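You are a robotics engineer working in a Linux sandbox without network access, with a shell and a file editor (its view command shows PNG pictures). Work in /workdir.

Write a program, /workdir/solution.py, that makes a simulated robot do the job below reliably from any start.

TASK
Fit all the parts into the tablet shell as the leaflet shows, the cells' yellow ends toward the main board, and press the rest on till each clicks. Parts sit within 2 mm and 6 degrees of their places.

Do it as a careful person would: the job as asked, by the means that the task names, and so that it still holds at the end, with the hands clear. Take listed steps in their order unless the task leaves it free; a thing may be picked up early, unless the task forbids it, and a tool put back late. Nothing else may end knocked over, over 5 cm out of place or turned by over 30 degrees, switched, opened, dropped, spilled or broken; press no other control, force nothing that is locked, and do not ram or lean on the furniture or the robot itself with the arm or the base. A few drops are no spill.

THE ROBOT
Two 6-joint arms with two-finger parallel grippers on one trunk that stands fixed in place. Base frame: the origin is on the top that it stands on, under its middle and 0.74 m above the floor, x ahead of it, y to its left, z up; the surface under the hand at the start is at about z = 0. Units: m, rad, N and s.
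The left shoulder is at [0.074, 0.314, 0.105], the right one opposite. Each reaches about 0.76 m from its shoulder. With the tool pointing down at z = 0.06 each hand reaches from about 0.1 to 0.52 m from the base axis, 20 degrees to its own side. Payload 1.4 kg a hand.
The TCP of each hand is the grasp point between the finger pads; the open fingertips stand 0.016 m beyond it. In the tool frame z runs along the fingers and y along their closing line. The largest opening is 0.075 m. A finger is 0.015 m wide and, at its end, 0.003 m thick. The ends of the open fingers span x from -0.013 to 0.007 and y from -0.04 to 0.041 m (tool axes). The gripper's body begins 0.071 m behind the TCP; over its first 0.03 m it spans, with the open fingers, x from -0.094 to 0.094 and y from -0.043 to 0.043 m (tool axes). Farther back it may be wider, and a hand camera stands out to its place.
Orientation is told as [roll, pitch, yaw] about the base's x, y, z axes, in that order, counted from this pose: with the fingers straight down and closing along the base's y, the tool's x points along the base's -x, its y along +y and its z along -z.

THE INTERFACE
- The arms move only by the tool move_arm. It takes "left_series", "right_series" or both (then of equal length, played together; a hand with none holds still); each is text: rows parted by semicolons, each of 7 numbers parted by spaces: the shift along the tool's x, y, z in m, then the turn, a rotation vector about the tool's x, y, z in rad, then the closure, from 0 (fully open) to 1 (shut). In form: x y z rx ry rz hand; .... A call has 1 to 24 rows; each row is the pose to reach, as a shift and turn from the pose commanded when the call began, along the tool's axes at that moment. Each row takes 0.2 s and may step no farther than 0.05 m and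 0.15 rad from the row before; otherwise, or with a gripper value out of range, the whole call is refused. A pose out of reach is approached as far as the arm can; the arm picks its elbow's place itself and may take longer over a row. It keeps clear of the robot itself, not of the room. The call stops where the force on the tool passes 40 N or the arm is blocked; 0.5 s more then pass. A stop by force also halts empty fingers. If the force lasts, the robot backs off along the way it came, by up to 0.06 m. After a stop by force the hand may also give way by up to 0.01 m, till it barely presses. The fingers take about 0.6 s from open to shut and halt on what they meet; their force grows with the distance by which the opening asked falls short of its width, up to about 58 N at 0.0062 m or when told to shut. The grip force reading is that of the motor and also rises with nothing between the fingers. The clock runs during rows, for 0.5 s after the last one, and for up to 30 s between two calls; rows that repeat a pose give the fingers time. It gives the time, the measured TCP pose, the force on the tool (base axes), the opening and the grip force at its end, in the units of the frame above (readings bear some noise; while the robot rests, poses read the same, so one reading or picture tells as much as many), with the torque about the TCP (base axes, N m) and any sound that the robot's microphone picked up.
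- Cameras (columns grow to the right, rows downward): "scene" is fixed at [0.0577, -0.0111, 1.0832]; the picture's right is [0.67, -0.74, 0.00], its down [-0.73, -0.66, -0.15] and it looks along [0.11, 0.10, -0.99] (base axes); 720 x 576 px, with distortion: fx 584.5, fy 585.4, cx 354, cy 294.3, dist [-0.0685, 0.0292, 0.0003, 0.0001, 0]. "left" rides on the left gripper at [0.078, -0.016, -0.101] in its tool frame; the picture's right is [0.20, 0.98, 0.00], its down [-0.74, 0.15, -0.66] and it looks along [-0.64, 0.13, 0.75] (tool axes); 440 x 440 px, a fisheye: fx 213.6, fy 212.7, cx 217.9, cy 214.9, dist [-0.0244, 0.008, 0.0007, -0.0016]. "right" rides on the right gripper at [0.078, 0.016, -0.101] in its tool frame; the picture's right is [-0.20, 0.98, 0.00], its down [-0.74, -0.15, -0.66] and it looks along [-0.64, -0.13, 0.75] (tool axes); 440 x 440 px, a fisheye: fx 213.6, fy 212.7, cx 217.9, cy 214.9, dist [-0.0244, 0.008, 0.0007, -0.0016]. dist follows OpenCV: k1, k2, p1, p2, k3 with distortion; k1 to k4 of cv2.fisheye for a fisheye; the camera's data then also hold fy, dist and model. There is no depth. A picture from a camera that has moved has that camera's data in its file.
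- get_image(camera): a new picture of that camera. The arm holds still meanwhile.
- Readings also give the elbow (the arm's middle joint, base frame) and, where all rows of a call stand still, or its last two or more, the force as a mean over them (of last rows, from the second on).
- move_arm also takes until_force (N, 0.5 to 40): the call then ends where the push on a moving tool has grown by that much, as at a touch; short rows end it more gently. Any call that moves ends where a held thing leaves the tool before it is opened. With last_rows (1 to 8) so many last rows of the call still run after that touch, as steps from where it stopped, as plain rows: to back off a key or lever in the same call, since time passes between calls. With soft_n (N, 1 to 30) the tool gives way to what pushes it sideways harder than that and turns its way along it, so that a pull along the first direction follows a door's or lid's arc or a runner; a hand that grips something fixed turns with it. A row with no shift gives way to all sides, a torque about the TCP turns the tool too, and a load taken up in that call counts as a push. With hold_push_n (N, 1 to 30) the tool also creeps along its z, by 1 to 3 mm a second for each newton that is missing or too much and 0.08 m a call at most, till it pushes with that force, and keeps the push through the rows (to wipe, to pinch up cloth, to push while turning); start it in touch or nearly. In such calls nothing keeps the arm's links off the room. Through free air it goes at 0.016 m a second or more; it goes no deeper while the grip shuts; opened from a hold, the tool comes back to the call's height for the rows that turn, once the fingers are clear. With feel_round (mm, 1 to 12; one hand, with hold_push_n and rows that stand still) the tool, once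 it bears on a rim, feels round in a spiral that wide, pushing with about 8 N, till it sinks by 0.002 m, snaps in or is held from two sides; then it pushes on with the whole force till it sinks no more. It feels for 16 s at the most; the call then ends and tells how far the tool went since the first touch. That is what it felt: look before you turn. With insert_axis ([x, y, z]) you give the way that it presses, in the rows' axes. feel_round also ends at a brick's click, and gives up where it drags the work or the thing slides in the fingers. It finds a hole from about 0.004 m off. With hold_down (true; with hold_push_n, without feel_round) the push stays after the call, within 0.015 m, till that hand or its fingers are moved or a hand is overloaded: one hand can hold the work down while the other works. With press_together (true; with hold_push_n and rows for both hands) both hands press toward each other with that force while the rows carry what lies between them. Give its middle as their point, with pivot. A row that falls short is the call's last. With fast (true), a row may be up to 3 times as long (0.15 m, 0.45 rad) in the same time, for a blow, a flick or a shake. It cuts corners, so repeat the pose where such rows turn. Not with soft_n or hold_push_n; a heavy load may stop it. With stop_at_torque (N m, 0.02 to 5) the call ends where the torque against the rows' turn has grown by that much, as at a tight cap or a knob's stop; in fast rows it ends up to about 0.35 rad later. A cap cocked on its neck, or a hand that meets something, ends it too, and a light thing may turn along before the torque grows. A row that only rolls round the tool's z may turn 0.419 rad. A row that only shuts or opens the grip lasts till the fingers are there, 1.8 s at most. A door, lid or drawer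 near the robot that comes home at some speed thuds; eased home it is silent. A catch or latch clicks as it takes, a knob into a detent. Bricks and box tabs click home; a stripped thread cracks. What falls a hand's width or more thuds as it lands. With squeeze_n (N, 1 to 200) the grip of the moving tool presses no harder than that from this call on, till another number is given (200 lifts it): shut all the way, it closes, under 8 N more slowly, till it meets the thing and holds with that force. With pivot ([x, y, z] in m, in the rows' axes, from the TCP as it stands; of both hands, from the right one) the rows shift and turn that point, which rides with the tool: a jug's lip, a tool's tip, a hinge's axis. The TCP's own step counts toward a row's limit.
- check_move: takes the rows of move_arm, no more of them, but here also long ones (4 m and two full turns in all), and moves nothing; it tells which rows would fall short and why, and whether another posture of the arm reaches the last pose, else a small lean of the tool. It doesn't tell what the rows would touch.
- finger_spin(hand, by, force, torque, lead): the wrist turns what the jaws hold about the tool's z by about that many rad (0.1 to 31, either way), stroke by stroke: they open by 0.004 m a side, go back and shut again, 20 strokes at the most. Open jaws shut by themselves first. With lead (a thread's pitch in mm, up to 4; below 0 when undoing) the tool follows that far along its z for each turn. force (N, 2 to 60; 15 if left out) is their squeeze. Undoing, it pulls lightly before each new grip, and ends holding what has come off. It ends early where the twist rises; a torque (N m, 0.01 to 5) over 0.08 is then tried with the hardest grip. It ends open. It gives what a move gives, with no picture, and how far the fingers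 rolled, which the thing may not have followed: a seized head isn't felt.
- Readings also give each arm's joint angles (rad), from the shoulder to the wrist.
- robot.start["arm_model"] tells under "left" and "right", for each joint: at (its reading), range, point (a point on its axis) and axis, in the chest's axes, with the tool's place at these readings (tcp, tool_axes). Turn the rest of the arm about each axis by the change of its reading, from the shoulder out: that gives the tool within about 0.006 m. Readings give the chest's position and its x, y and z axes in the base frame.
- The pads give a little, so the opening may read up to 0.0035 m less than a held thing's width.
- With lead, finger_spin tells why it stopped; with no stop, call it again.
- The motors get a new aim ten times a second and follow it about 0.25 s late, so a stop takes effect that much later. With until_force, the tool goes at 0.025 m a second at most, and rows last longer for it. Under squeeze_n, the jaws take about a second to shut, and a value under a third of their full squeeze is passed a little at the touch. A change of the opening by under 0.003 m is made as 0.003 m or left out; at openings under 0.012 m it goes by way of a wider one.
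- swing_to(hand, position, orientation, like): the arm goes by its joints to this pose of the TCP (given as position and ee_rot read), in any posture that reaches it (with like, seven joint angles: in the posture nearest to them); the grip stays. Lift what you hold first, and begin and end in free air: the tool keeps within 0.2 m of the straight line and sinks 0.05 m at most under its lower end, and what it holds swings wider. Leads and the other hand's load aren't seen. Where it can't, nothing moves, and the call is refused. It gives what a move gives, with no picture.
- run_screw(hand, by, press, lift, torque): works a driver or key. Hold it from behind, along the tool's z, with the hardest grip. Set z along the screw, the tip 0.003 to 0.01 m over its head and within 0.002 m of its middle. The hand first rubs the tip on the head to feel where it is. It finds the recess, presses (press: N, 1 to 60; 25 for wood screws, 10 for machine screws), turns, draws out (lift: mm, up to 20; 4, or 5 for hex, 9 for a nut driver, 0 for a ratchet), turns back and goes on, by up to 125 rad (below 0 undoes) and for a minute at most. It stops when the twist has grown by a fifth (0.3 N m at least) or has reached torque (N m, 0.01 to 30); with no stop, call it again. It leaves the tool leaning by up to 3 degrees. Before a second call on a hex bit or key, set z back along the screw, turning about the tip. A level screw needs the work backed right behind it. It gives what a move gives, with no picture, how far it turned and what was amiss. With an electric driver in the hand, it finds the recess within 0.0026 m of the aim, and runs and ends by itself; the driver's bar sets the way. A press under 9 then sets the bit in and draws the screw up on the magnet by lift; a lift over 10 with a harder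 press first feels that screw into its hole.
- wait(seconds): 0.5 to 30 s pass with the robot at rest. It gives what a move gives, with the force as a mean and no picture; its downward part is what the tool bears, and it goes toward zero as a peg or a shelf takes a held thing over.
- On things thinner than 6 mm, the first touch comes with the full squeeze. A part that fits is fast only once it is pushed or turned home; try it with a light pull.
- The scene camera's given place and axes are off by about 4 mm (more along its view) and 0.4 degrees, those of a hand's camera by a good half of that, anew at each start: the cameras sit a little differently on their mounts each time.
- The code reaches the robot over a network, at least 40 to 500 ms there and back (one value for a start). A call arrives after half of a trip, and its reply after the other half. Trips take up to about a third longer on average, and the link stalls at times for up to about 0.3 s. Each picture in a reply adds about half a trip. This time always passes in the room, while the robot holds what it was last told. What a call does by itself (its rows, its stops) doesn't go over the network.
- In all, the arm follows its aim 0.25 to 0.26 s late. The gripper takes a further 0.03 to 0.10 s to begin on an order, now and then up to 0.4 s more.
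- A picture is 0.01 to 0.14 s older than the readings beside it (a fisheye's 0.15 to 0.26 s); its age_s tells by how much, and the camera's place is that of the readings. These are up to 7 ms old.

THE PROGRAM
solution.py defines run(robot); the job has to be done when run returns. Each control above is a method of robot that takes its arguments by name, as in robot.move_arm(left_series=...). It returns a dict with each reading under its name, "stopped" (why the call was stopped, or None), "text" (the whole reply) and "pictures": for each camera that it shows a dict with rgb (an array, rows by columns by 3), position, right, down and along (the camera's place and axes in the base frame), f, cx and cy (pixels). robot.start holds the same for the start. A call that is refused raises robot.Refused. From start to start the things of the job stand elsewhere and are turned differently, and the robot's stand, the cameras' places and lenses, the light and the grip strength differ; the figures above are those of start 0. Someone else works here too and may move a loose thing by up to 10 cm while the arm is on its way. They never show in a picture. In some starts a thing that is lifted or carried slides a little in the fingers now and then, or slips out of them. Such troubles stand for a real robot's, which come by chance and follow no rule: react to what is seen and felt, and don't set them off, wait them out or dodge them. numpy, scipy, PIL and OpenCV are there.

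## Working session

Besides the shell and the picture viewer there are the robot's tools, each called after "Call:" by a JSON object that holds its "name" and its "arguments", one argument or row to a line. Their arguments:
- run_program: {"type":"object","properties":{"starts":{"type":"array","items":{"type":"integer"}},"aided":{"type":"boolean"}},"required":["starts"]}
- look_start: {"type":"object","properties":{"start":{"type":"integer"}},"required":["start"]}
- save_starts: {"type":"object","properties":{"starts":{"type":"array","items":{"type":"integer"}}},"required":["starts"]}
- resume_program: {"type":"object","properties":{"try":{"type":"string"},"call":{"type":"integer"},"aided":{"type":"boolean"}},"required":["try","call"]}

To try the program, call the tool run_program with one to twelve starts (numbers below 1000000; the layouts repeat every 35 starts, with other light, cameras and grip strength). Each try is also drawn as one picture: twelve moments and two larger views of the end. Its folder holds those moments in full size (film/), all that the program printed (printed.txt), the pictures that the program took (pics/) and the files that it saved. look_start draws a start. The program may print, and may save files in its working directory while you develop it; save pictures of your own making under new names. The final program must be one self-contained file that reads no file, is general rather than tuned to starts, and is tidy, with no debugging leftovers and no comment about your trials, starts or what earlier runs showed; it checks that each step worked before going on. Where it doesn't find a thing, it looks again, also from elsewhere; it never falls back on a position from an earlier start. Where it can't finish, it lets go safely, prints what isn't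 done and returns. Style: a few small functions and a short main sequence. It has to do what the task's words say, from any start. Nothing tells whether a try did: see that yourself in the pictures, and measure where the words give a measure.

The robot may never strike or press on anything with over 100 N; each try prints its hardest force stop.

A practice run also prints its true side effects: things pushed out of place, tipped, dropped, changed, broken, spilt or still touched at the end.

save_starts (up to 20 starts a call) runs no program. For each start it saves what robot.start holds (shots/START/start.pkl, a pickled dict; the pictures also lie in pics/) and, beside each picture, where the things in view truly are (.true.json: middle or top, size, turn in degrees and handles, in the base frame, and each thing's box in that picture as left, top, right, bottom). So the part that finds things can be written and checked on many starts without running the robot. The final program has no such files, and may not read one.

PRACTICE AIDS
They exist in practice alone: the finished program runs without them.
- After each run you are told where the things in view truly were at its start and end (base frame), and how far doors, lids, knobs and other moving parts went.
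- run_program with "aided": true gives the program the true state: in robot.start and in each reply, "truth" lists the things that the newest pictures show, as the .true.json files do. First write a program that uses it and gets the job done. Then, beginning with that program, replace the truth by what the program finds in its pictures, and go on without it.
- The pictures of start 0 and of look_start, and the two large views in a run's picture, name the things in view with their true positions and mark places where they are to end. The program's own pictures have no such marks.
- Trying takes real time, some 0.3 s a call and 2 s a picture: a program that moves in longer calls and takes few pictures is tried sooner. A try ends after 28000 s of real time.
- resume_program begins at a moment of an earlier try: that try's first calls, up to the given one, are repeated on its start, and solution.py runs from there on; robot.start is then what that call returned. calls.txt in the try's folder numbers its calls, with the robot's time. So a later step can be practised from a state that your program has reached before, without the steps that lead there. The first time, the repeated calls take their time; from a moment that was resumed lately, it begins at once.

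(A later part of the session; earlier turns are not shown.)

View /workdir/v/a.png

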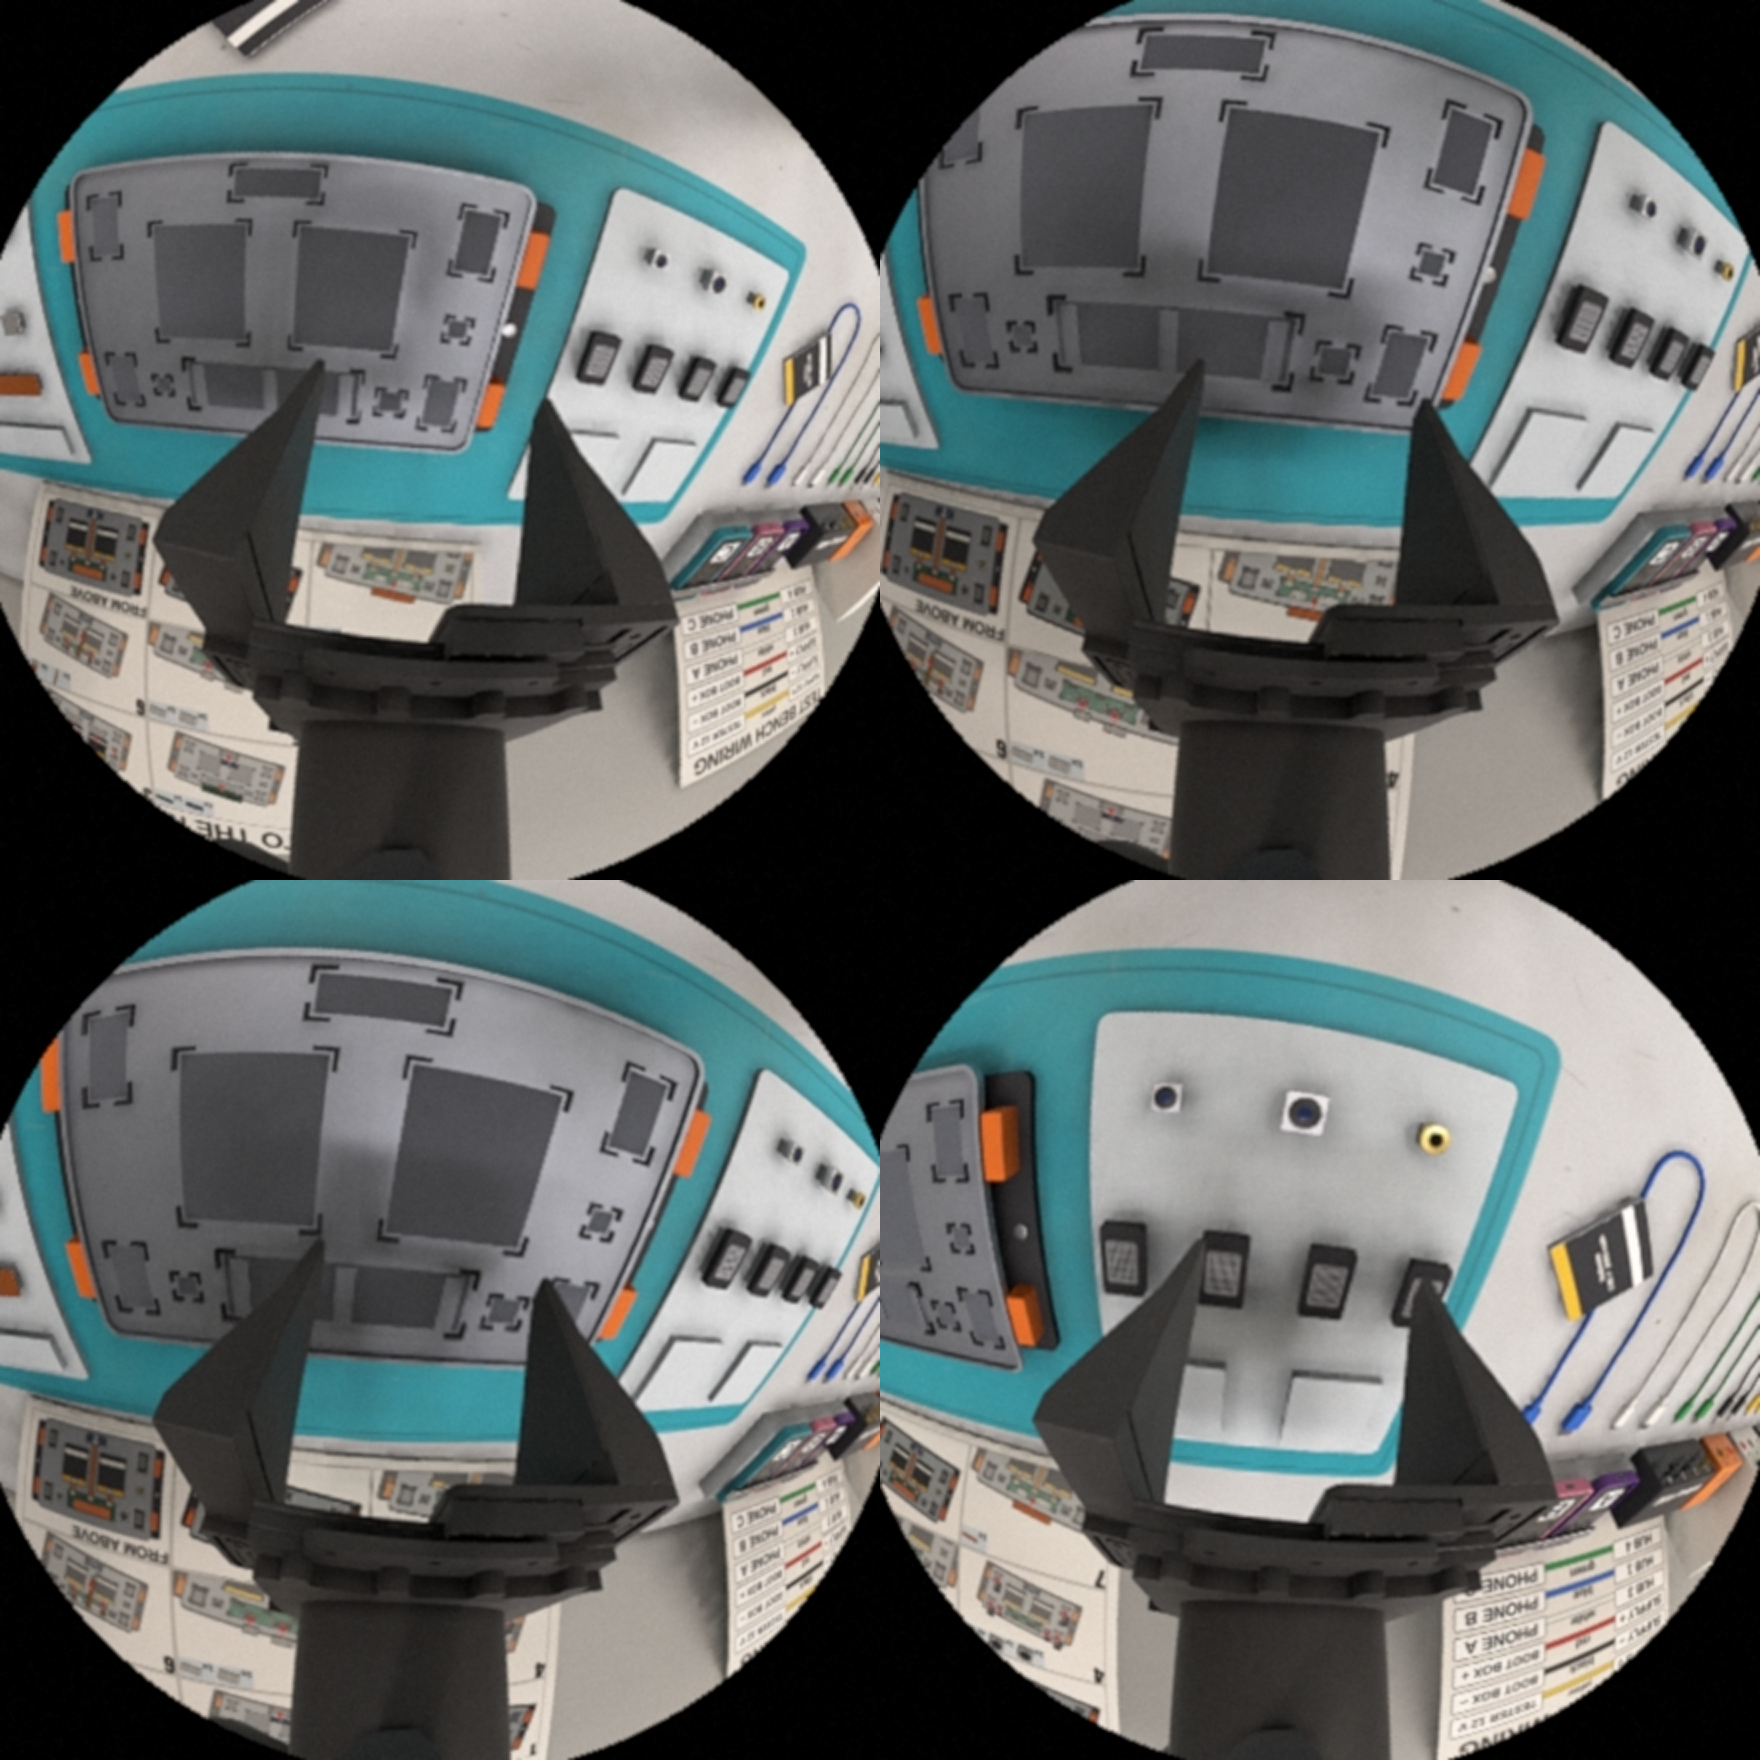

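View /workdir/v/b.png

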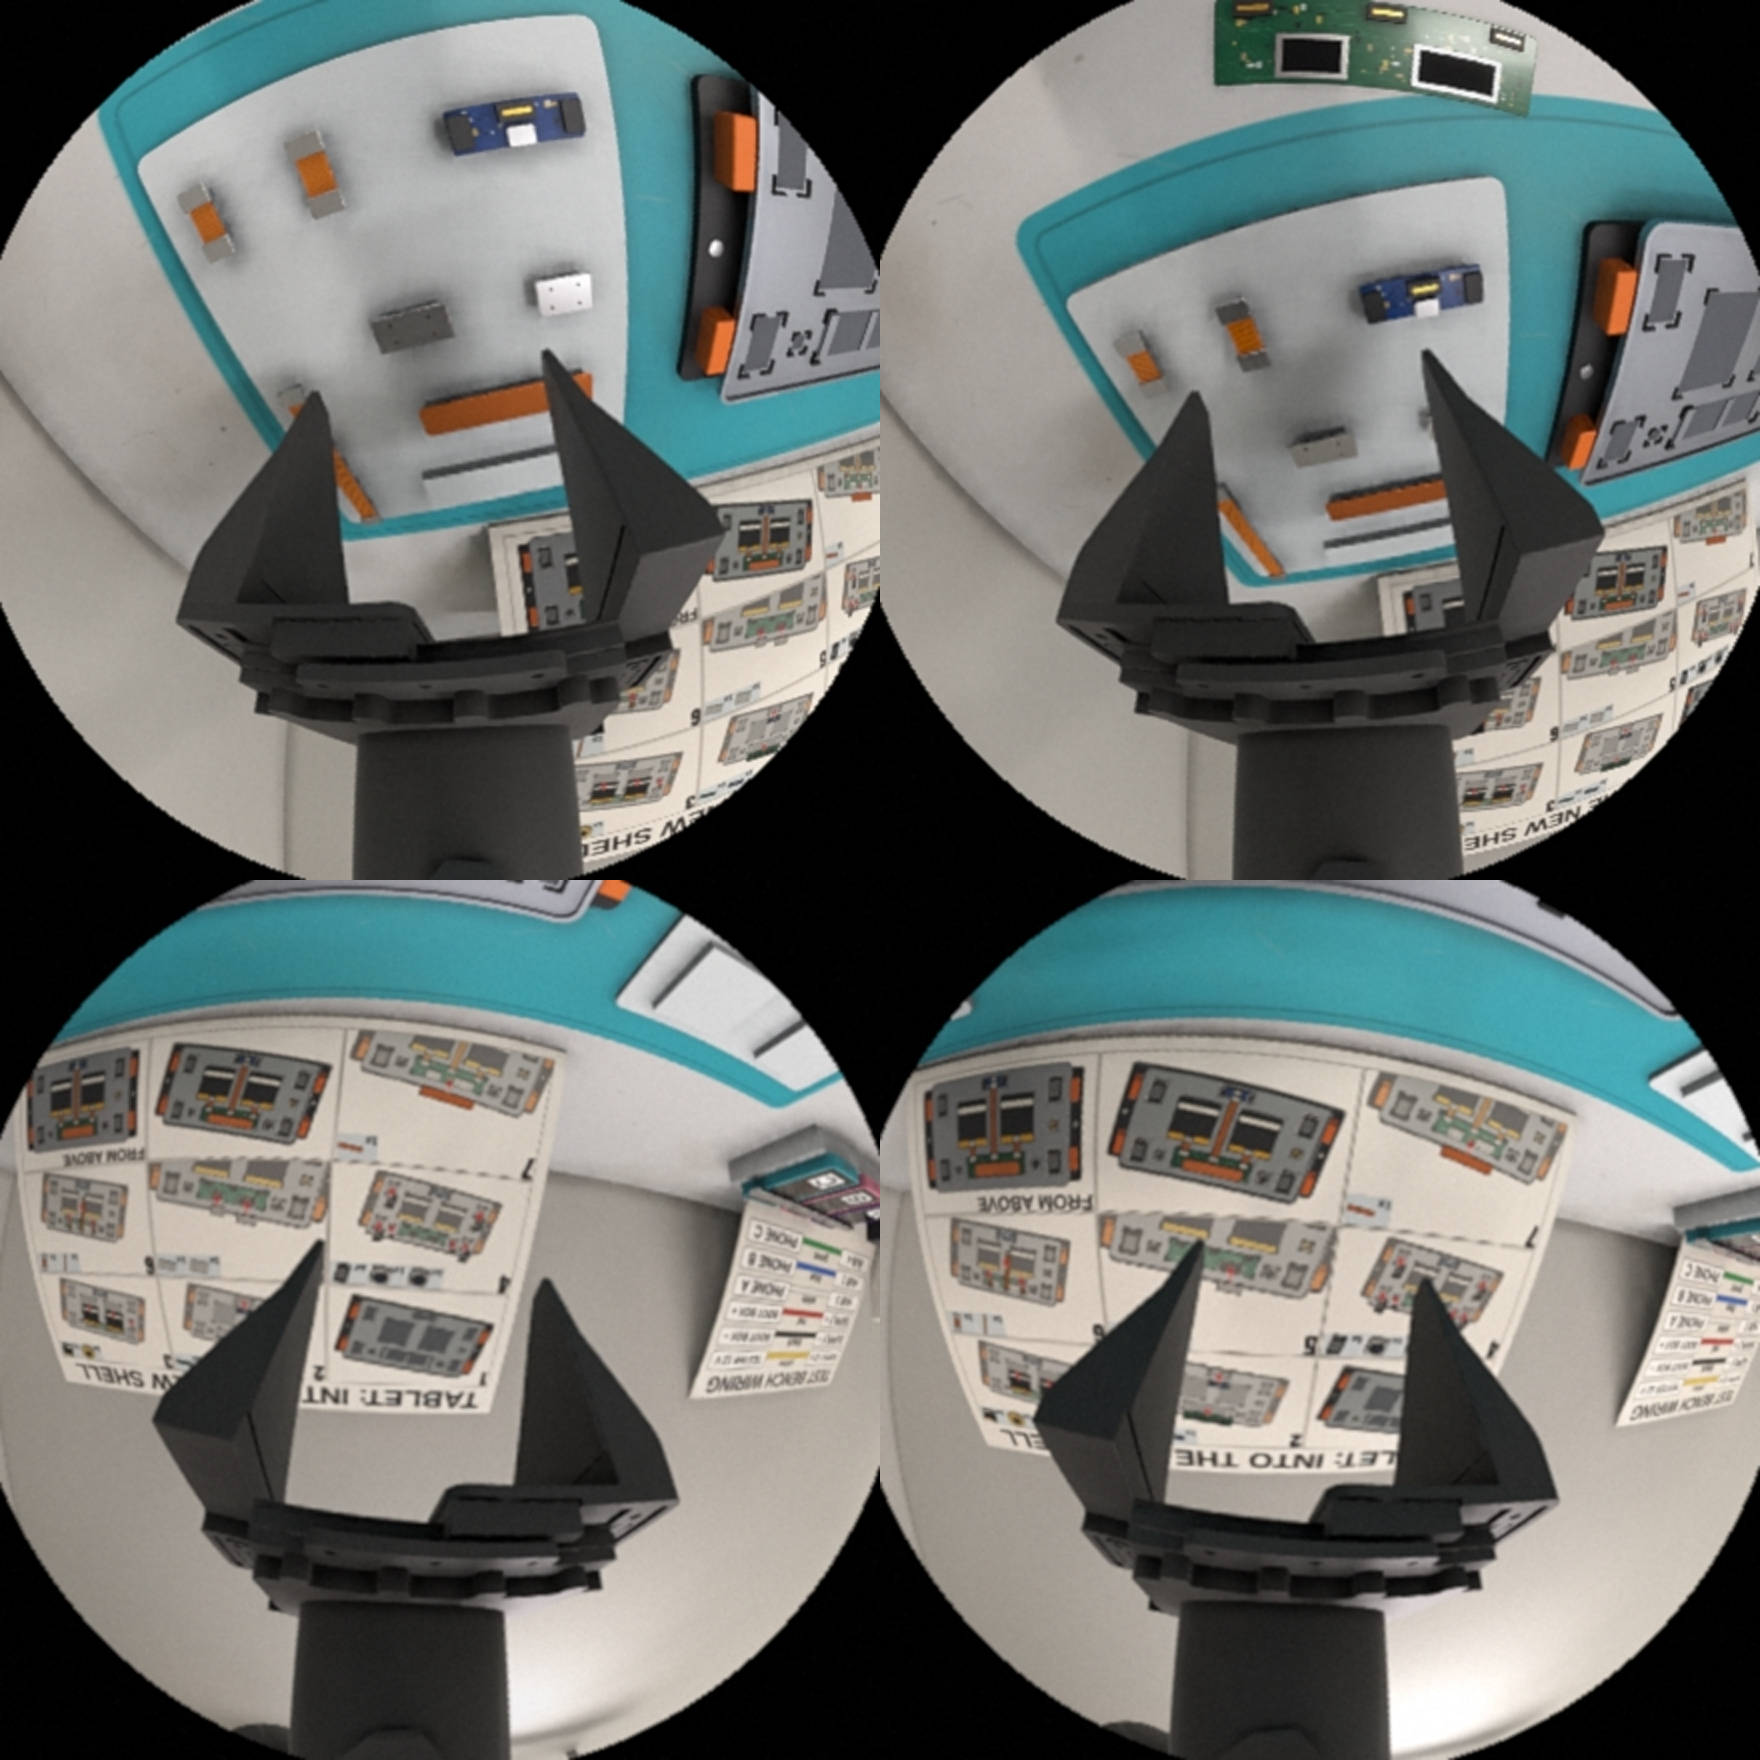

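```bash
mkdir -p /workdir/dev; cd /workdir/dev; cat > kin0.py <<'E'
import numpy as np, pickle
from scipy.spatial.transform import Rotation as Rot
R0=np.diag([-1.,1,-1])
def rv(v): return Rot.from_rotvec(v).as_matrix()
def pose(R=np.eye(3),p=(0,0,0)):
    T=np.eye(4);T[:3,:3]=R;T[:3,3]=p;return T
class Arm:
    def __init__(s,start,h):
        m=start['arm_model'][h]; k=[0,1,3,4,5,6]
        s.at=np.array(m['at'])[k]; s.lim=np.array(m['range'])[k]
        s.pt=np.array(m['point'])[k]+start['chest position']; s.ax=np.array(m['axis'])[k]
        s.ax/=np.linalg.norm(s.ax,axis=1)[:,None]
        s.T0=pose(Rot.from_matrix(np.array(m['tool_axes']).T).as_matrix(),np.array(m['tcp'])+start['chest position'])
    def fk(s,q):
        T=np.eye(4);J=[]
        for a,p,d in zip(s.ax,s.pt,q-s.at):
            J.append((T[:3,:3]@a,T[:3,:3]@p+T[:3,3]))
            R=rv(a*d);T=T@pose(R,p-R@p)
        T=T@s.T0
        return T,np.array([np.r_[np.cross(a,T[:3,3]-p),a] for a,p in J]).T,J
    def ik(s,G,q,margin=0.1):
        q=q.copy()
        for i in range(60):
            T,J,_=s.fk(q)
            e=np.r_[G[:3,3]-T[:3,3],Rot.from_matrix(G[:3,:3]@T[:3,:3].T).as_rotvec()]
            if np.abs(e).max()<1e-5: return q
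            dq=J.T@np.linalg.solve(J@J.T+1e-5*np.eye(6),e)
            q=np.clip(q+dq*min(1,0.4/np.abs(dq).max()),s.lim[:,0]+margin,s.lim[:,1]-margin)
        return None
if __name__=='__main__':
    np.set_printoptions(precision=4,suppress=True,linewidth=200)
    for st in (0,1,5):
      d=pickle.load(open(f'../shots/{st}/start.pkl','rb'))
      for h in ('left','right'):
        a=Arm(d,h)
        T,J,JJ=a.fk(np.array([0,0,np.pi/2,0,np.pi/2,0]))
        print(h,a.lim.T);print(T);print(np.array(JJ).reshape(6,6))
    a=Arm(d,'right')
    for pitch in (0.3,0,-0.2,-0.4,-0.8):
      for z in (0.015,0.035,0.06,0.1,0.14,0.2,0.3):
        ok=[r for r in np.arange(0.04,0.75,0.01) if a.ik(pose(rv([0,pitch,0])@R0,[0.06+r,-0.3,z]),np.array([0,.3,1.6,1.2,1.57,0])) is not None]
        print(pitch,z,(round(min(ok),2),round(max(ok),2),len(ok)) if ok else None)
E
python3 kin0.py
```

```text
left [[-2.5831 -1.5359  0.0349 -1.5359  0.0349 -2.0595]
 [ 3.0194  2.0595  3.0543  1.5359  3.1067  2.0595]]
[[-0.      0.0001  1.      0.5652]
 [-0.      1.     -0.0001  0.2999]
 [-1.     -0.     -0.      0.3851]
 [ 0.      0.      0.      1.    ]]
[[ 0.      0.     -1.      0.06    0.3     0.0642]
 [ 0.      1.      0.      0.0799  0.3     0.1051]
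 [ 0.      1.      0.      0.08    0.3     0.3691]
 [ 0.      1.      0.      0.325   0.3     0.4291]
 [ 0.     -0.      1.      0.3989  0.3     0.4687]
 [-1.      0.0001  0.      0.4343  0.3     0.4291]]
right [[-2.5831 -1.5359  0.0349 -1.5359  0.0349 -2.0595]
 [ 3.0194  2.0595  3.0543  1.5359  3.1067  2.0595]]
[[-0.      0.0001  1.      0.5652]
 [-0.0001  1.     -0.0001 -0.3   ]
 [-1.     -0.0001 -0.      0.3852]
 [ 0.      0.      0.      1.    ]]
[[ 0.      0.      1.      0.06   -0.3     0.0642]
 [ 0.0001  1.      0.      0.08   -0.3     0.1051]
 [ 0.0001  1.      0.      0.08   -0.2999  0.3691]
 [ 0.0001  1.      0.      0.3249 -0.2999  0.4291]
 [ 0.     -0.     -1.      0.3989 -0.3001  0.4687]
 [ 1.     -0.0001 -0.      0.4342 -0.3     0.4292]]
left [[-2.5831 -1.5359  0.0349 -1.5359  0.0349 -2.0595]
 [ 3.0194  2.0595  3.0543  1.5359  3.1067  2.0595]]
[[-0.0001 -0.      1.      0.5653]
 [ 0.0001  1.      0.      0.3   ]
 [-1.      0.0001 -0.0001  0.3848]
 [ 0.      0.      0.      1.    ]]
[[ 0.      0.     -1.      0.06    0.3     0.064 ]
 [ 0.      1.      0.      0.08    0.2999  0.1049]
 [ 0.      1.      0.      0.08    0.2999  0.3689]
 [ 0.      1.     -0.      0.325   0.3     0.4289]
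 [ 0.0002 -0.      1.      0.399   0.3     0.4683]
 [-1.     -0.      0.0001  0.4343  0.3     0.4288]]
right [[-2.5831 -1.5359  0.0349 -1.5359  0.0349 -2.0595]
 [ 3.0194  2.0595  3.0543  1.5359  3.1067  2.0595]]
[[-0.0001 -0.0001  1.      0.5652]
 [ 0.0001  1.      0.0001 -0.3   ]
 [-1.      0.0001 -0.0001  0.3849]
 [ 0.      0.      0.      1.    ]]
[[ 0.      0.      1.      0.06   -0.3     0.064 ]
 [ 0.      1.      0.      0.08   -0.3     0.1049]
 [ 0.      1.      0.      0.08   -0.3     0.3689]
 [ 0.      1.      0.      0.325  -0.3     0.4289]
 [-0.0001 -0.     -1.      0.399  -0.3     0.4684]
 [ 1.      0.0001 -0.0001  0.4343 -0.3     0.4289]]
left [[-2.5831 -1.5359  0.0349 -1.5359  0.0349 -2.0595]
 [ 3.0194  2.0595  3.0543  1.5359  3.1067  2.0595]]
[[ 0.     -0.      1.      0.5652]
 [-0.      1.      0.      0.3001]
 [-1.     -0.      0.      0.3849]
 [ 0.      0.      0.      1.    ]]
[[ 0.      0.     -1.      0.06    0.3001  0.064 ]
 [ 0.      1.      0.      0.08    0.3     0.1049]
 [ 0.      1.     -0.      0.08    0.3     0.3689]
 [ 0.      1.     -0.      0.325   0.3001  0.4289]
 [ 0.     -0.      1.      0.3989  0.3     0.4684]
 [-1.     -0.0001 -0.      0.4343  0.3001  0.4289]]
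right [[-2.5831 -1.5359  0.0349 -1.5359  0.0349 -2.0595]
 [ 3.0194  2.0595  3.0543  1.5359  3.1067  2.0595]]
[[-0.0001 -0.      1.      0.5653]
 [ 0.0001  1.      0.     -0.2999]
 [-1.      0.0001 -0.0001  0.3849]
 [ 0.      0.      0.      1.    ]]
[[ 0.      0.      1.      0.06   -0.2999  0.064 ]
 [-0.      1.      0.      0.08   -0.2999  0.1049]
 [-0.      1.      0.      0.08   -0.2998  0.3689]
 [-0.      1.      0.      0.325  -0.2999  0.4289]
 [-0.     -0.     -1.      0.399  -0.2999  0.4684]
 [ 1.      0.     -0.0001  0.4343 -0.2999  0.4289]]
0.3 0.015 (np.float64(0.04), np.float64(0.35), 32)
0.3 0.035 (np.float64(0.04), np.float64(0.33), 30)
0.3 0.06 (np.float64(0.04), np.float64(0.29), 26)
0.3 0.1 (np.float64(0.12), np.float64(0.19), 8)
0.3 0.14 None
0.3 0.2 None
0.3 0.3 None
0 0.015 (np.float64(0.04), np.float64(0.45), 42)
0 0.035 (np.float64(0.04), np.float64(0.44), 41)
0 0.06 (np.float64(0.04), np.float64(0.42), 39)
0 0.1 (np.float64(0.07), np.float64(0.38), 32)
0 0.14 (np.float64(0.14), np.float64(0.31), 18)
0 0.2 None
0 0.3 None
-0.2 0.015 (np.float64(0.04), np.float64(0.51), 48)
-0.2 0.035 (np.float64(0.04), np.float64(0.51), 48)
-0.2 0.06 (np.float64(0.04), np.float64(0.49), 46)
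-0.2 0.1 (np.float64(0.06), np.float64(0.47), 42)
-0.2 0.14 (np.float64(0.1), np.float64(0.43), 34)
-0.2 0.2 (np.float64(0.25), np.float64(0.28), 4)
-0.2 0.3 None
-0.4 0.015 (np.float64(0.04), np.float64(0.56), 53)
-0.4 0.035 (np.float64(0.04), np.float64(0.56), 53)
-0.4 0.06 (np.float64(0.04), np.float64(0.55), 52)
-0.4 0.1 (np.float64(0.06), np.float64(0.53), 48)
-0.4 0.14 (np.float64(0.08), np.float64(0.5), 43)
-0.4 0.2 (np.float64(0.14), np.float64(0.45), 32)
-0.4 0.3 None
-0.8 0.015 (np.float64(0.18), np.float64(0.66), 49)
-0.8 0.035 (np.float64(0.14), np.float64(0.66), 53)
-0.8 0.06 (np.float64(0.13), np.float64(0.65), 53)
-0.8 0.1 (np.float64(0.1), np.float64(0.64), 55)
-0.8 0.14 (np.float64(0.06), np.float64(0.62), 57)
-0.8 0.2 (np.float64(0.08), np.float64(0.58), 51)
-0.8 0.3 (np.float64(0.15), np.float64(0.49), 35)
```

```bash
cd /workdir; cat > solution.py <<'E'
import numpy as np, time, pickle, os, sys
from scipy.spatial.transform import Rotation as Rot
def run(robot):
    log=[]
    def pic(c,tag=''):
        r=robot.get_image(camera=c); r['tag']=tag; r['last']=last[0]; log.append(r)
    last=[None]
    def sw(h,p,o,tag='',cam=None):
        try:
            r=robot.swing_to(hand=h,position=list(map(float,p)),orientation=list(map(float,o)))
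            last[0]=r
            if r['stopped']: print(p,o,r['stopped'])
        except robot.Refused as e:
            print('refused',p,o,e); return
        last[0]=robot.wait(seconds=0.5)
        pic(cam or h,tag)
    # leaflet
    for (x,z) in ((0.50,0.085),(0.53,0.17),(0.555,0.25)):
        for y in (0.06,-0.05):
            sw('left',[x,y,z],[0,-1.15,0],'leaf')
    sw('left',[0.3,0.25,0.12],[0,0,0],'trayL')
    for (x,z) in ((0.49,0.085),(0.49,0.1),(0.52,0.17),(0.545,0.25)):
        for y in (-0.19,-0.15):
            sw('right',[x,y,z],[0,-1.15,0],'leaf')
    sw('right',[0.33,-0.27,0.12],[0,0,0],'trayR')
    # shell
    for p,o in (([0.3,0.05,0.06],[0,0,0]),([0.36,0.06,0.055],[0,-.2,0]),([0.42,0.06,0.055],[0,-.4,0]),([0.42,-0.03,0.055],[0,-.5,-.5]),([0.33,-0.03,0.055],[0,-.3,-1.2]),([0.33,0.03,0.055],[0,0,-1.57]),([0.3,0.0,0.1],[0,-.3,-.7]),([0.25,0.0,0.08],[0,0,0]),([0.33,0.05,0.06],[0,0,0.8])):
        sw('left',p,o,'shell')
    for p,o in (([0.3,0.25,0.05],[0,0,0]),([0.34,0.25,0.05],[0,0,0]),([0.39,0.25,0.05],[0,0,0]),([0.25,0.25,0.05],[0,0,0]),([0.28,0.22,0.05],[0,0,-1.57]),([0.28,0.26,0.05],[0,0,1.57]),([0.28,0.25,0.05],[0,-.5,0]),([0.33,0.42,0.05],[0,0,0])):
        sw('left',p,o,'trayL')
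    for p,o in (([0.3,-0.07,0.06],[0,0,0]),([0.36,-0.08,0.055],[0,-.2,0]),([0.42,-0.08,0.055],[0,-.4,0]),([0.42,-0.0,0.055],[0,-.5,.5]),([0.33,-0.0,0.055],[0,-.3,1.2]),([0.33,-0.05,0.055],[0,0,1.57]),([0.3,0.0,0.1],[0,-.3,.7]),([0.25,-0.03,0.08],[0,0,0]),([0.33,-0.07,0.06],[0,0,-0.8])):
        sw('right',p,o,'shell')
    for p,o in (([0.3,-0.27,0.05],[0,0,0]),([0.35,-0.27,0.05],[0,0,0]),([0.41,-0.27,0.05],[0,0,0]),([0.46,-0.27,0.05],[0,0,0]),([0.26,-0.27,0.05],[0,0,0]),([0.3,-0.23,0.05],[0,0,1.57]),([0.37,-0.25,0.05],[0,0,1.57]),([0.33,-0.29,0.05],[0,0,-1.57]),([0.28,-0.27,0.05],[0,-.5,0]),([0.35,-0.27,0.05],[0,-.5,0]),([0.23,-0.22,0.04],[0,0,0]),([0.19,-0.22,0.035],[0,0,0]),([0.18,-0.19,0.035],[0,0,1.4]),([0.17,-0.02,0.035],[0,0,0.8])):
        sw('right',p,o,'trayR')
    # fingers seen by the other hand
    sw('left',[0.3,0.03,0.12],[0,0,0],'fing')
    sw('right',[0.3,-0.06,0.16],[0,-1.0,1.57],'fing')
    robot.move_arm(left_series="0 0 0 0 0 0 0.5;0 0 0 0 0 0 0.5"); pic('right','fing'); pic('left','fing')
    robot.move_arm(left_series="0 0 0 0 0 0 1;0 0 0 0 0 0 1"); pic('right','fing'); pic('left','fing')
    sw('left',[0.3,0.03,0.12],[0,0,-1.57],'fing'); pic('right','fing')
    pickle.dump((robot.start,log),open('log.pkl','wb'))
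E
```

```text
(no output)
```

Call:
{"name": "run_program", "arguments": {
  "starts": [1],
  "aided": true
}}

```text
start 1: the program ran to its end; ended at 173 s after 180 calls; force stops 0; side effects: none; picture: runs/005_start1/film.png
truly, at the start (base frame, m): battery cell middle [0.285, 0.42, 0.006], turned -137.0 degrees; battery cell middle [0.139, -0.042, 0.002], turned 135.0 degrees; main board middle [0.17, -0.222, 0.002], turned -104.0 degrees; short ribbon middle [0.262, -0.29, 0.013], turned -88.0 degrees; short ribbon middle [0.264, -0.334, 0.013], turned -88.0 degrees; speaker box middle [0.32, 0.311, 0.015], turned -90.0 degrees; speaker box middle [0.32, 0.267, 0.015], turned -90.0 degrees; speaker box middle [0.32, 0.223, 0.015], turned -90.0 degrees; speaker box middle [0.32, 0.179, 0.015], turned -90.0 degrees; large camera middle [0.25, 0.245, 0.015], turned -90.0 degrees; small camera middle [0.25, 0.195, 0.015], turned -90.0 degrees; vibration motor middle [0.25, 0.295, 0.014], turned -90.0 degrees; charging board middle [0.259, -0.224, 0.014], turned 92.0 degrees; long ribbon middle [0.399, -0.332, 0.013], turned -88.0 degrees; long shield can middle [0.329, -0.274, 0.013], turned -88.0 degrees; short shield can middle [0.327, -0.214, 0.013], turned -88.0 degrees
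truly, at the end (base frame, m): battery cell middle [0.285, 0.42, 0.006], turned -137.0 degrees; battery cell middle [0.139, -0.042, 0.002], turned 135.0 degrees; main board middle [0.17, -0.222, 0.002], turned -104.0 degrees; short ribbon middle [0.262, -0.29, 0.013], turned -88.0 degrees; speaker box middle [0.32, 0.311, 0.015], turned -90.0 degrees; speaker box middle [0.32, 0.267, 0.015], turned -90.0 degrees; speaker box middle [0.32, 0.223, 0.015], turned -90.0 degrees; speaker box middle [0.32, 0.179, 0.015], turned -90.0 degrees; large camera middle [0.25, 0.245, 0.015], turned -90.0 degrees; small camera middle [0.25, 0.195, 0.015], turned -90.0 degrees; vibration motor middle [0.25, 0.295, 0.014], turned -90.0 degrees; charging board middle [0.259, -0.224, 0.014], turned 92.0 degrees; long ribbon middle [0.399, -0.332, 0.013], turned -88.0 degrees; blue test lead middle [0.294, 0.46, 0.002]; blue plug middle [0.417, 0.486, 0.005], turned -90.0 degrees; white plug middle [0.417, 0.55, 0.004], turned -90.0 degrees
refused [0.3, 0.03, 0.12] [0, 0, 0] it found no way there; nothing moved
refused [0.3, 0.03, 0.12] [0, 0, -1.57] it found no way there; nothing moved
```

```bash
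cd /workdir/dev; cat > cam0.py <<'E'
import numpy as np, cv2, pickle
from kin0 import *
np.set_printoptions(precision=4,suppress=True,linewidth=200)
def campose(p):
    R=np.array([p['right'],p['down'],p['along']]).T
    return pose(Rot.from_matrix(R).as_matrix(),p['position'])
def project(p,X):
    X=np.asarray(X,float);d=p['dist']
    x,y,z=X[...,0],X[...,1],X[...,2]
    if p['model']=='fisheye':
        r=np.hypot(x,y)+1e-12;t=np.arctan2(r,z);t2=t*t
        s=t*(1+t2*(d[0]+t2*(d[1]+t2*(d[2]+t2*d[3]))))/r
        u,v=x*s,y*s
    else:
        z=np.maximum(z,1e-3);x=x/z;y=y/z;r2=np.minimum(x*x+y*y,1.5)
        s=1+r2*(d[0]+r2*(d[1]+r2*d[4]))
        u=x*s+2*d[2]*x*y+d[3]*(r2+2*x*x);v=y*s+d[2]*(r2+2*y*y)+2*d[3]*x*y
    return np.stack([p['f']*u+p['cx'],p['fy']*v+p['cy']],-1)
def tr(T,X): return np.asarray(X)@T[:3,:3].T+T[:3,3]
inv=np.linalg.inv
def rectify(p,Tco,xr,yr,res,z=0,img=None):
    xs=np.arange(xr[0],xr[1],res)+res/2;ys=np.arange(yr[1],yr[0],-res)-res/2
    X,Y=np.meshgrid(xs,ys)
    uv=project(p,tr(Tco,np.stack([X,Y,np.full_like(X,z)],-1))).astype(np.float32)
    return cv2.remap(p['rgb'] if img is None else img,uv[...,0],uv[...,1],cv2.INTER_CUBIC)
def save(n,im): cv2.imwrite(f'/workdir/v/{n}.png',np.clip(im,0,255).astype(np.uint8)[...,::-1] if im.ndim==3 else np.clip(im,0,255).astype(np.uint8))
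def grid(ims,n):
    h=max(i.shape[0] for i in ims);w=max(i.shape[1] for i in ims)
    ims=[cv2.copyMakeBorder(i,0,h-i.shape[0],0,w-i.shape[1],cv2.BORDER_CONSTANT) for i in ims]
    ims=ims+[ims[0]*0]*(-len(ims)%n)
    return np.vstack([np.hstack(ims[i:i+n]) for i in range(0,len(ims),n)])
def up(im,k): return cv2.resize(im,None,fx=k,fy=k,interpolation=cv2.INTER_CUBIC)
E
python3 - <<'E'
from cam0 import *
st,log=pickle.load(open('../runs/005_start1/log.pkl','rb'))
for i,r in enumerate(log): print(i,r['tag'],list(r['pictures']),end=' | ')
print(log[0].keys())
L=[list(r['pictures'].values())[0] for r in log if r['tag']=='leaf']
save('a',grid([np.rot90(p['rgb'],2).copy() for p in L],5))
seen={}
for r in log:
    for t in r['truth']: seen[(t['name'],tuple(t['centre']))]=t
for t in seen.values(): print(t)
E
```

```text
0 leaf ['left'] | 1 leaf ['left'] | 2 leaf ['left'] | 3 leaf ['left'] | 4 leaf ['left'] | 5 leaf ['left'] | 6 trayL ['left'] | 7 leaf ['right'] | 8 leaf ['right'] | 9 leaf ['right'] | 10 leaf ['right'] | 11 leaf ['right'] | 12 leaf ['right'] | 13 leaf ['right'] | 14 leaf ['right'] | 15 trayR ['right'] | 16 shell ['left'] | 17 shell ['left'] | 18 shell ['left'] | 19 shell ['left'] | 20 shell ['left'] | 21 shell ['left'] | 22 shell ['left'] | 23 shell ['left'] | 24 shell ['left'] | 25 trayL ['left'] | 26 trayL ['left'] | 27 trayL ['left'] | 28 trayL ['left'] | 29 trayL ['left'] | 30 trayL ['left'] | 31 trayL ['left'] | 32 trayL ['left'] | 33 shell ['right'] | 34 shell ['right'] | 35 shell ['right'] | 36 shell ['right'] | 37 shell ['right'] | 38 shell ['right'] | 39 shell ['right'] | 40 shell ['right'] | 41 shell ['right'] | 42 trayR ['right'] | 43 trayR ['right'] | 44 trayR ['right'] | 45 trayR ['right'] | 46 trayR ['right'] | 47 trayR ['right'] | 48 trayR ['right']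 | 49 trayR ['right'] | 50 trayR ['right'] | 51 trayR ['right'] | 52 trayR ['right'] | 53 trayR ['right'] | 54 trayR ['right'] | 55 trayR ['right'] | 56 fing ['right'] | 57 fing ['right'] | 58 fing ['left'] | 59 fing ['right'] | 60 fing ['left'] | 61 fing ['right'] | dict_keys(['stopped', 'text', 'taken', 'truth', 'pictures', 'tag', 'last'])
{'name': 'battery cell', 'centre': [0.139, -0.042, 0.002], 'size': [0.055, 0.066, 0.005], 'yaw': 135.0, 'tilt': 0, 'foot_top_z': [0.0, 0.005]}
{'name': 'main board', 'centre': [0.17, -0.222, 0.002], 'size': [0.104, 0.032, 0.003], 'yaw': -104.0, 'tilt': 0, 'foot_top_z': [0.0, 0.003]}
{'name': 'short ribbon', 'centre': [0.262, -0.29, 0.013], 'size': [0.012, 0.03, 0.002], 'yaw': -88.0, 'tilt': 0, 'foot_top_z': [0.012, 0.014]}
{'name': 'short ribbon', 'centre': [0.264, -0.334, 0.013], 'size': [0.012, 0.03, 0.002], 'yaw': -88.0, 'tilt': 0, 'foot_top_z': [0.012, 0.014]}
{'name': 'speaker box', 'centre': [0.32, 0.311, 0.015], 'size': [0.02, 0.034, 0.006], 'yaw': -90.0, 'tilt': 0, 'foot_top_z': [0.012, 0.018]}
{'name': 'speaker box', 'centre': [0.32, 0.267, 0.015], 'size': [0.02, 0.034, 0.006], 'yaw': -90.0, 'tilt': 0, 'foot_top_z': [0.012, 0.018]}
{'name': 'speaker box', 'centre': [0.32, 0.223, 0.015], 'size': [0.02, 0.034, 0.006], 'yaw': -90.0, 'tilt': 0, 'foot_top_z': [0.012, 0.018]}
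{'name': 'speaker box', 'centre': [0.32, 0.179, 0.015], 'size': [0.02, 0.034, 0.006], 'yaw': -90.0, 'tilt': 0, 'foot_top_z': [0.012, 0.018]}
{'name': 'large camera', 'centre': [0.25, 0.245, 0.015], 'size': [0.015, 0.015, 0.006], 'yaw': -90.0, 'tilt': 0, 'foot_top_z': [0.012, 0.019]}
{'name': 'small camera', 'centre': [0.25, 0.195, 0.015], 'size': [0.011, 0.011, 0.006], 'yaw': -90.0, 'tilt': 0, 'foot_top_z': [0.012, 0.018]}
{'name': 'vibration motor', 'centre': [0.25, 0.295, 0.014], 'size': [0.012, 0.012, 0.004], 'yaw': -90.0, 'tilt': 0, 'foot_top_z': [0.012, 0.017]}
{'name': 'charging board', 'centre': [0.259, -0.224, 0.014], 'size': [0.044, 0.016, 0.005], 'yaw': 92.0, 'tilt': 0, 'foot_top_z': [0.012, 0.017]}
{'name': 'long ribbon', 'centre': [0.399, -0.332, 0.013], 'size': [0.012, 0.108, 0.002], 'yaw': -88.0, 'tilt': 0, 'foot_top_z': [0.012, 0.014]}
{'name': 'long shield can', 'centre': [0.329, -0.274, 0.013], 'size': [0.03, 0.016, 0.002], 'yaw': -88.0, 'tilt': 0, 'foot_top_z': [0.012, 0.014]}
{'name': 'short shield can', 'centre': [0.327, -0.214, 0.013], 'size': [0.022, 0.016, 0.002], 'yaw': -88.0, 'tilt': 0, 'foot_top_z': [0.012, 0.014]}
{'name': 'copper heat spreader', 'centre': [0.378, -0.242, 0.013], 'size': [0.08, 0.018, 0.001], 'yaw': -88.0, 'tilt': 0, 'foot_top_z': [0.012, 0.013]}
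{'name': 'battery cell', 'centre': [0.285, 0.42, 0.006], 'size': [0.055, 0.066, 0.005], 'yaw': -137.0, 'tilt': 4, 'foot_top_z': [0.0, 0.011]}
```

View /workdir/v/a.png

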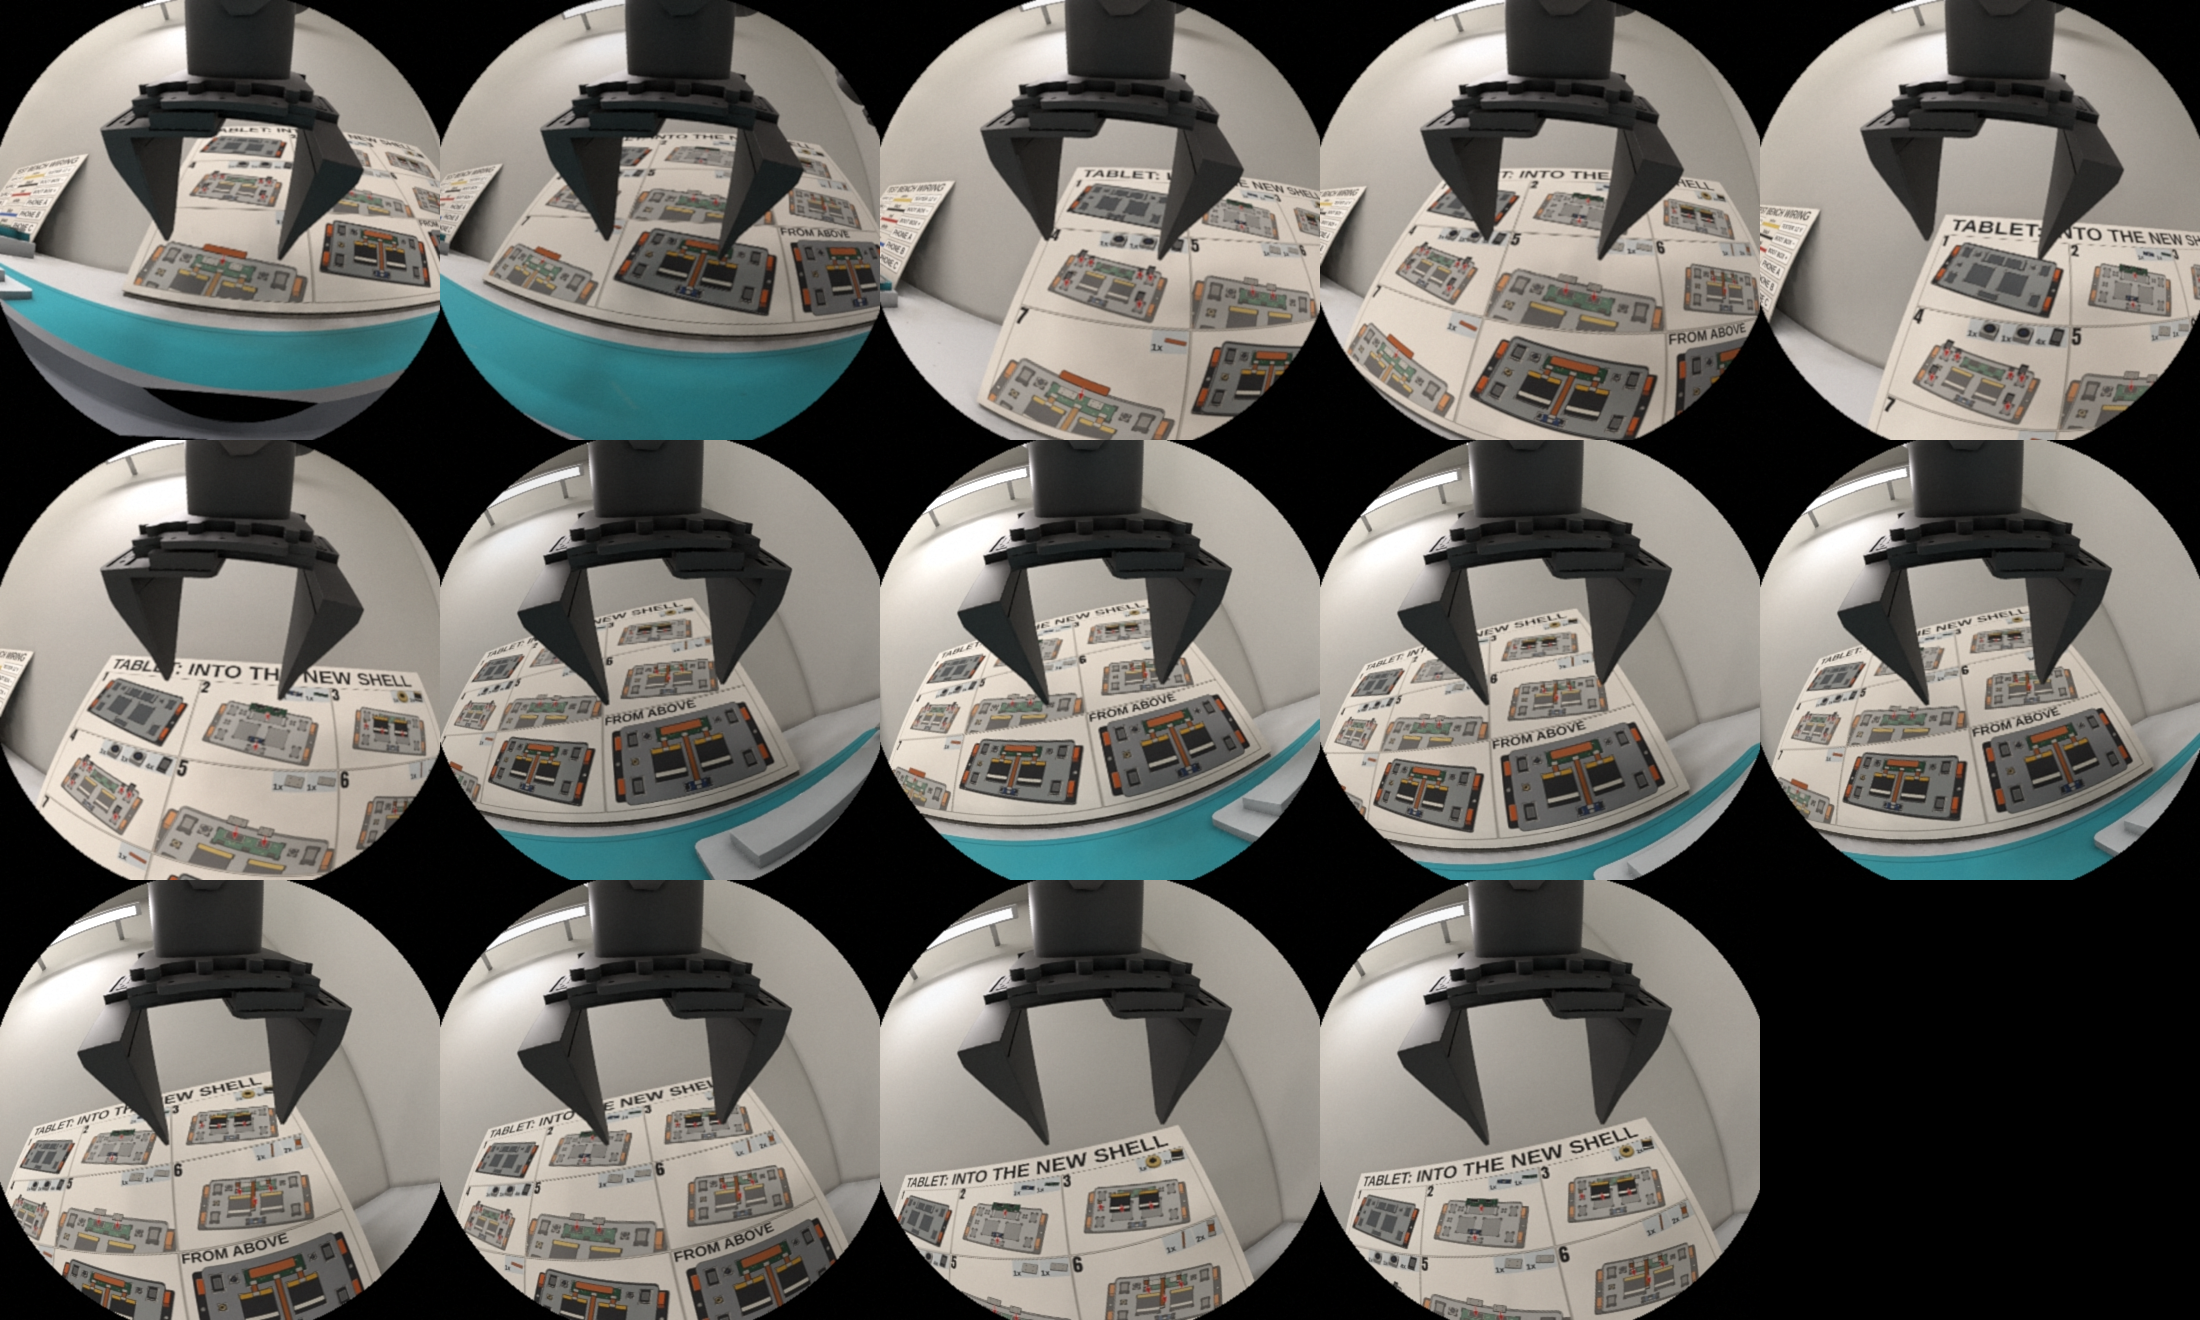

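```bash
cd /workdir/dev; python3 - <<'E'
from cam0 import *
st,log=pickle.load(open('../runs/005_start1/log.pkl','rb'))
P=[list(r['pictures'].values())[0] for r in log]
a=np.radians(-93);ex=np.array([np.cos(a),np.sin(a),0]);n=np.array([-ex[1],ex[0],0])
t=np.radians(28);ey=n*np.sin(t)+np.array([0,0,np.cos(t)])
T=pose(np.array([ex,ey,np.cross(ex,ey)]).T,[0.585,-0.058,0.125])
def R(i,xr,yr): return rectify(P[i],inv(campose(P[i]))@T,xr,yr,0.00018)
save('a',grid([R(9,(0.04,0.22),(-0.16,-0.03)),R(3,(-0.1,0.08),(-0.16,-0.03)),R(3,(-0.1,0.08),(-0.07,0.06)),R(11,(0.04,0.22),(-0.07,0.06))],2))
save('b',grid([R(5,(-0.1,0.08),(0.01,0.14)),R(13,(0.04,0.22),(0.01,0.14)),R(4,(-0.22,-0.04),(-0.07,0.06)),R(0,(-0.22,-0.04),(-0.18,-0.05))],2))
E
```

```text
(no output)
```

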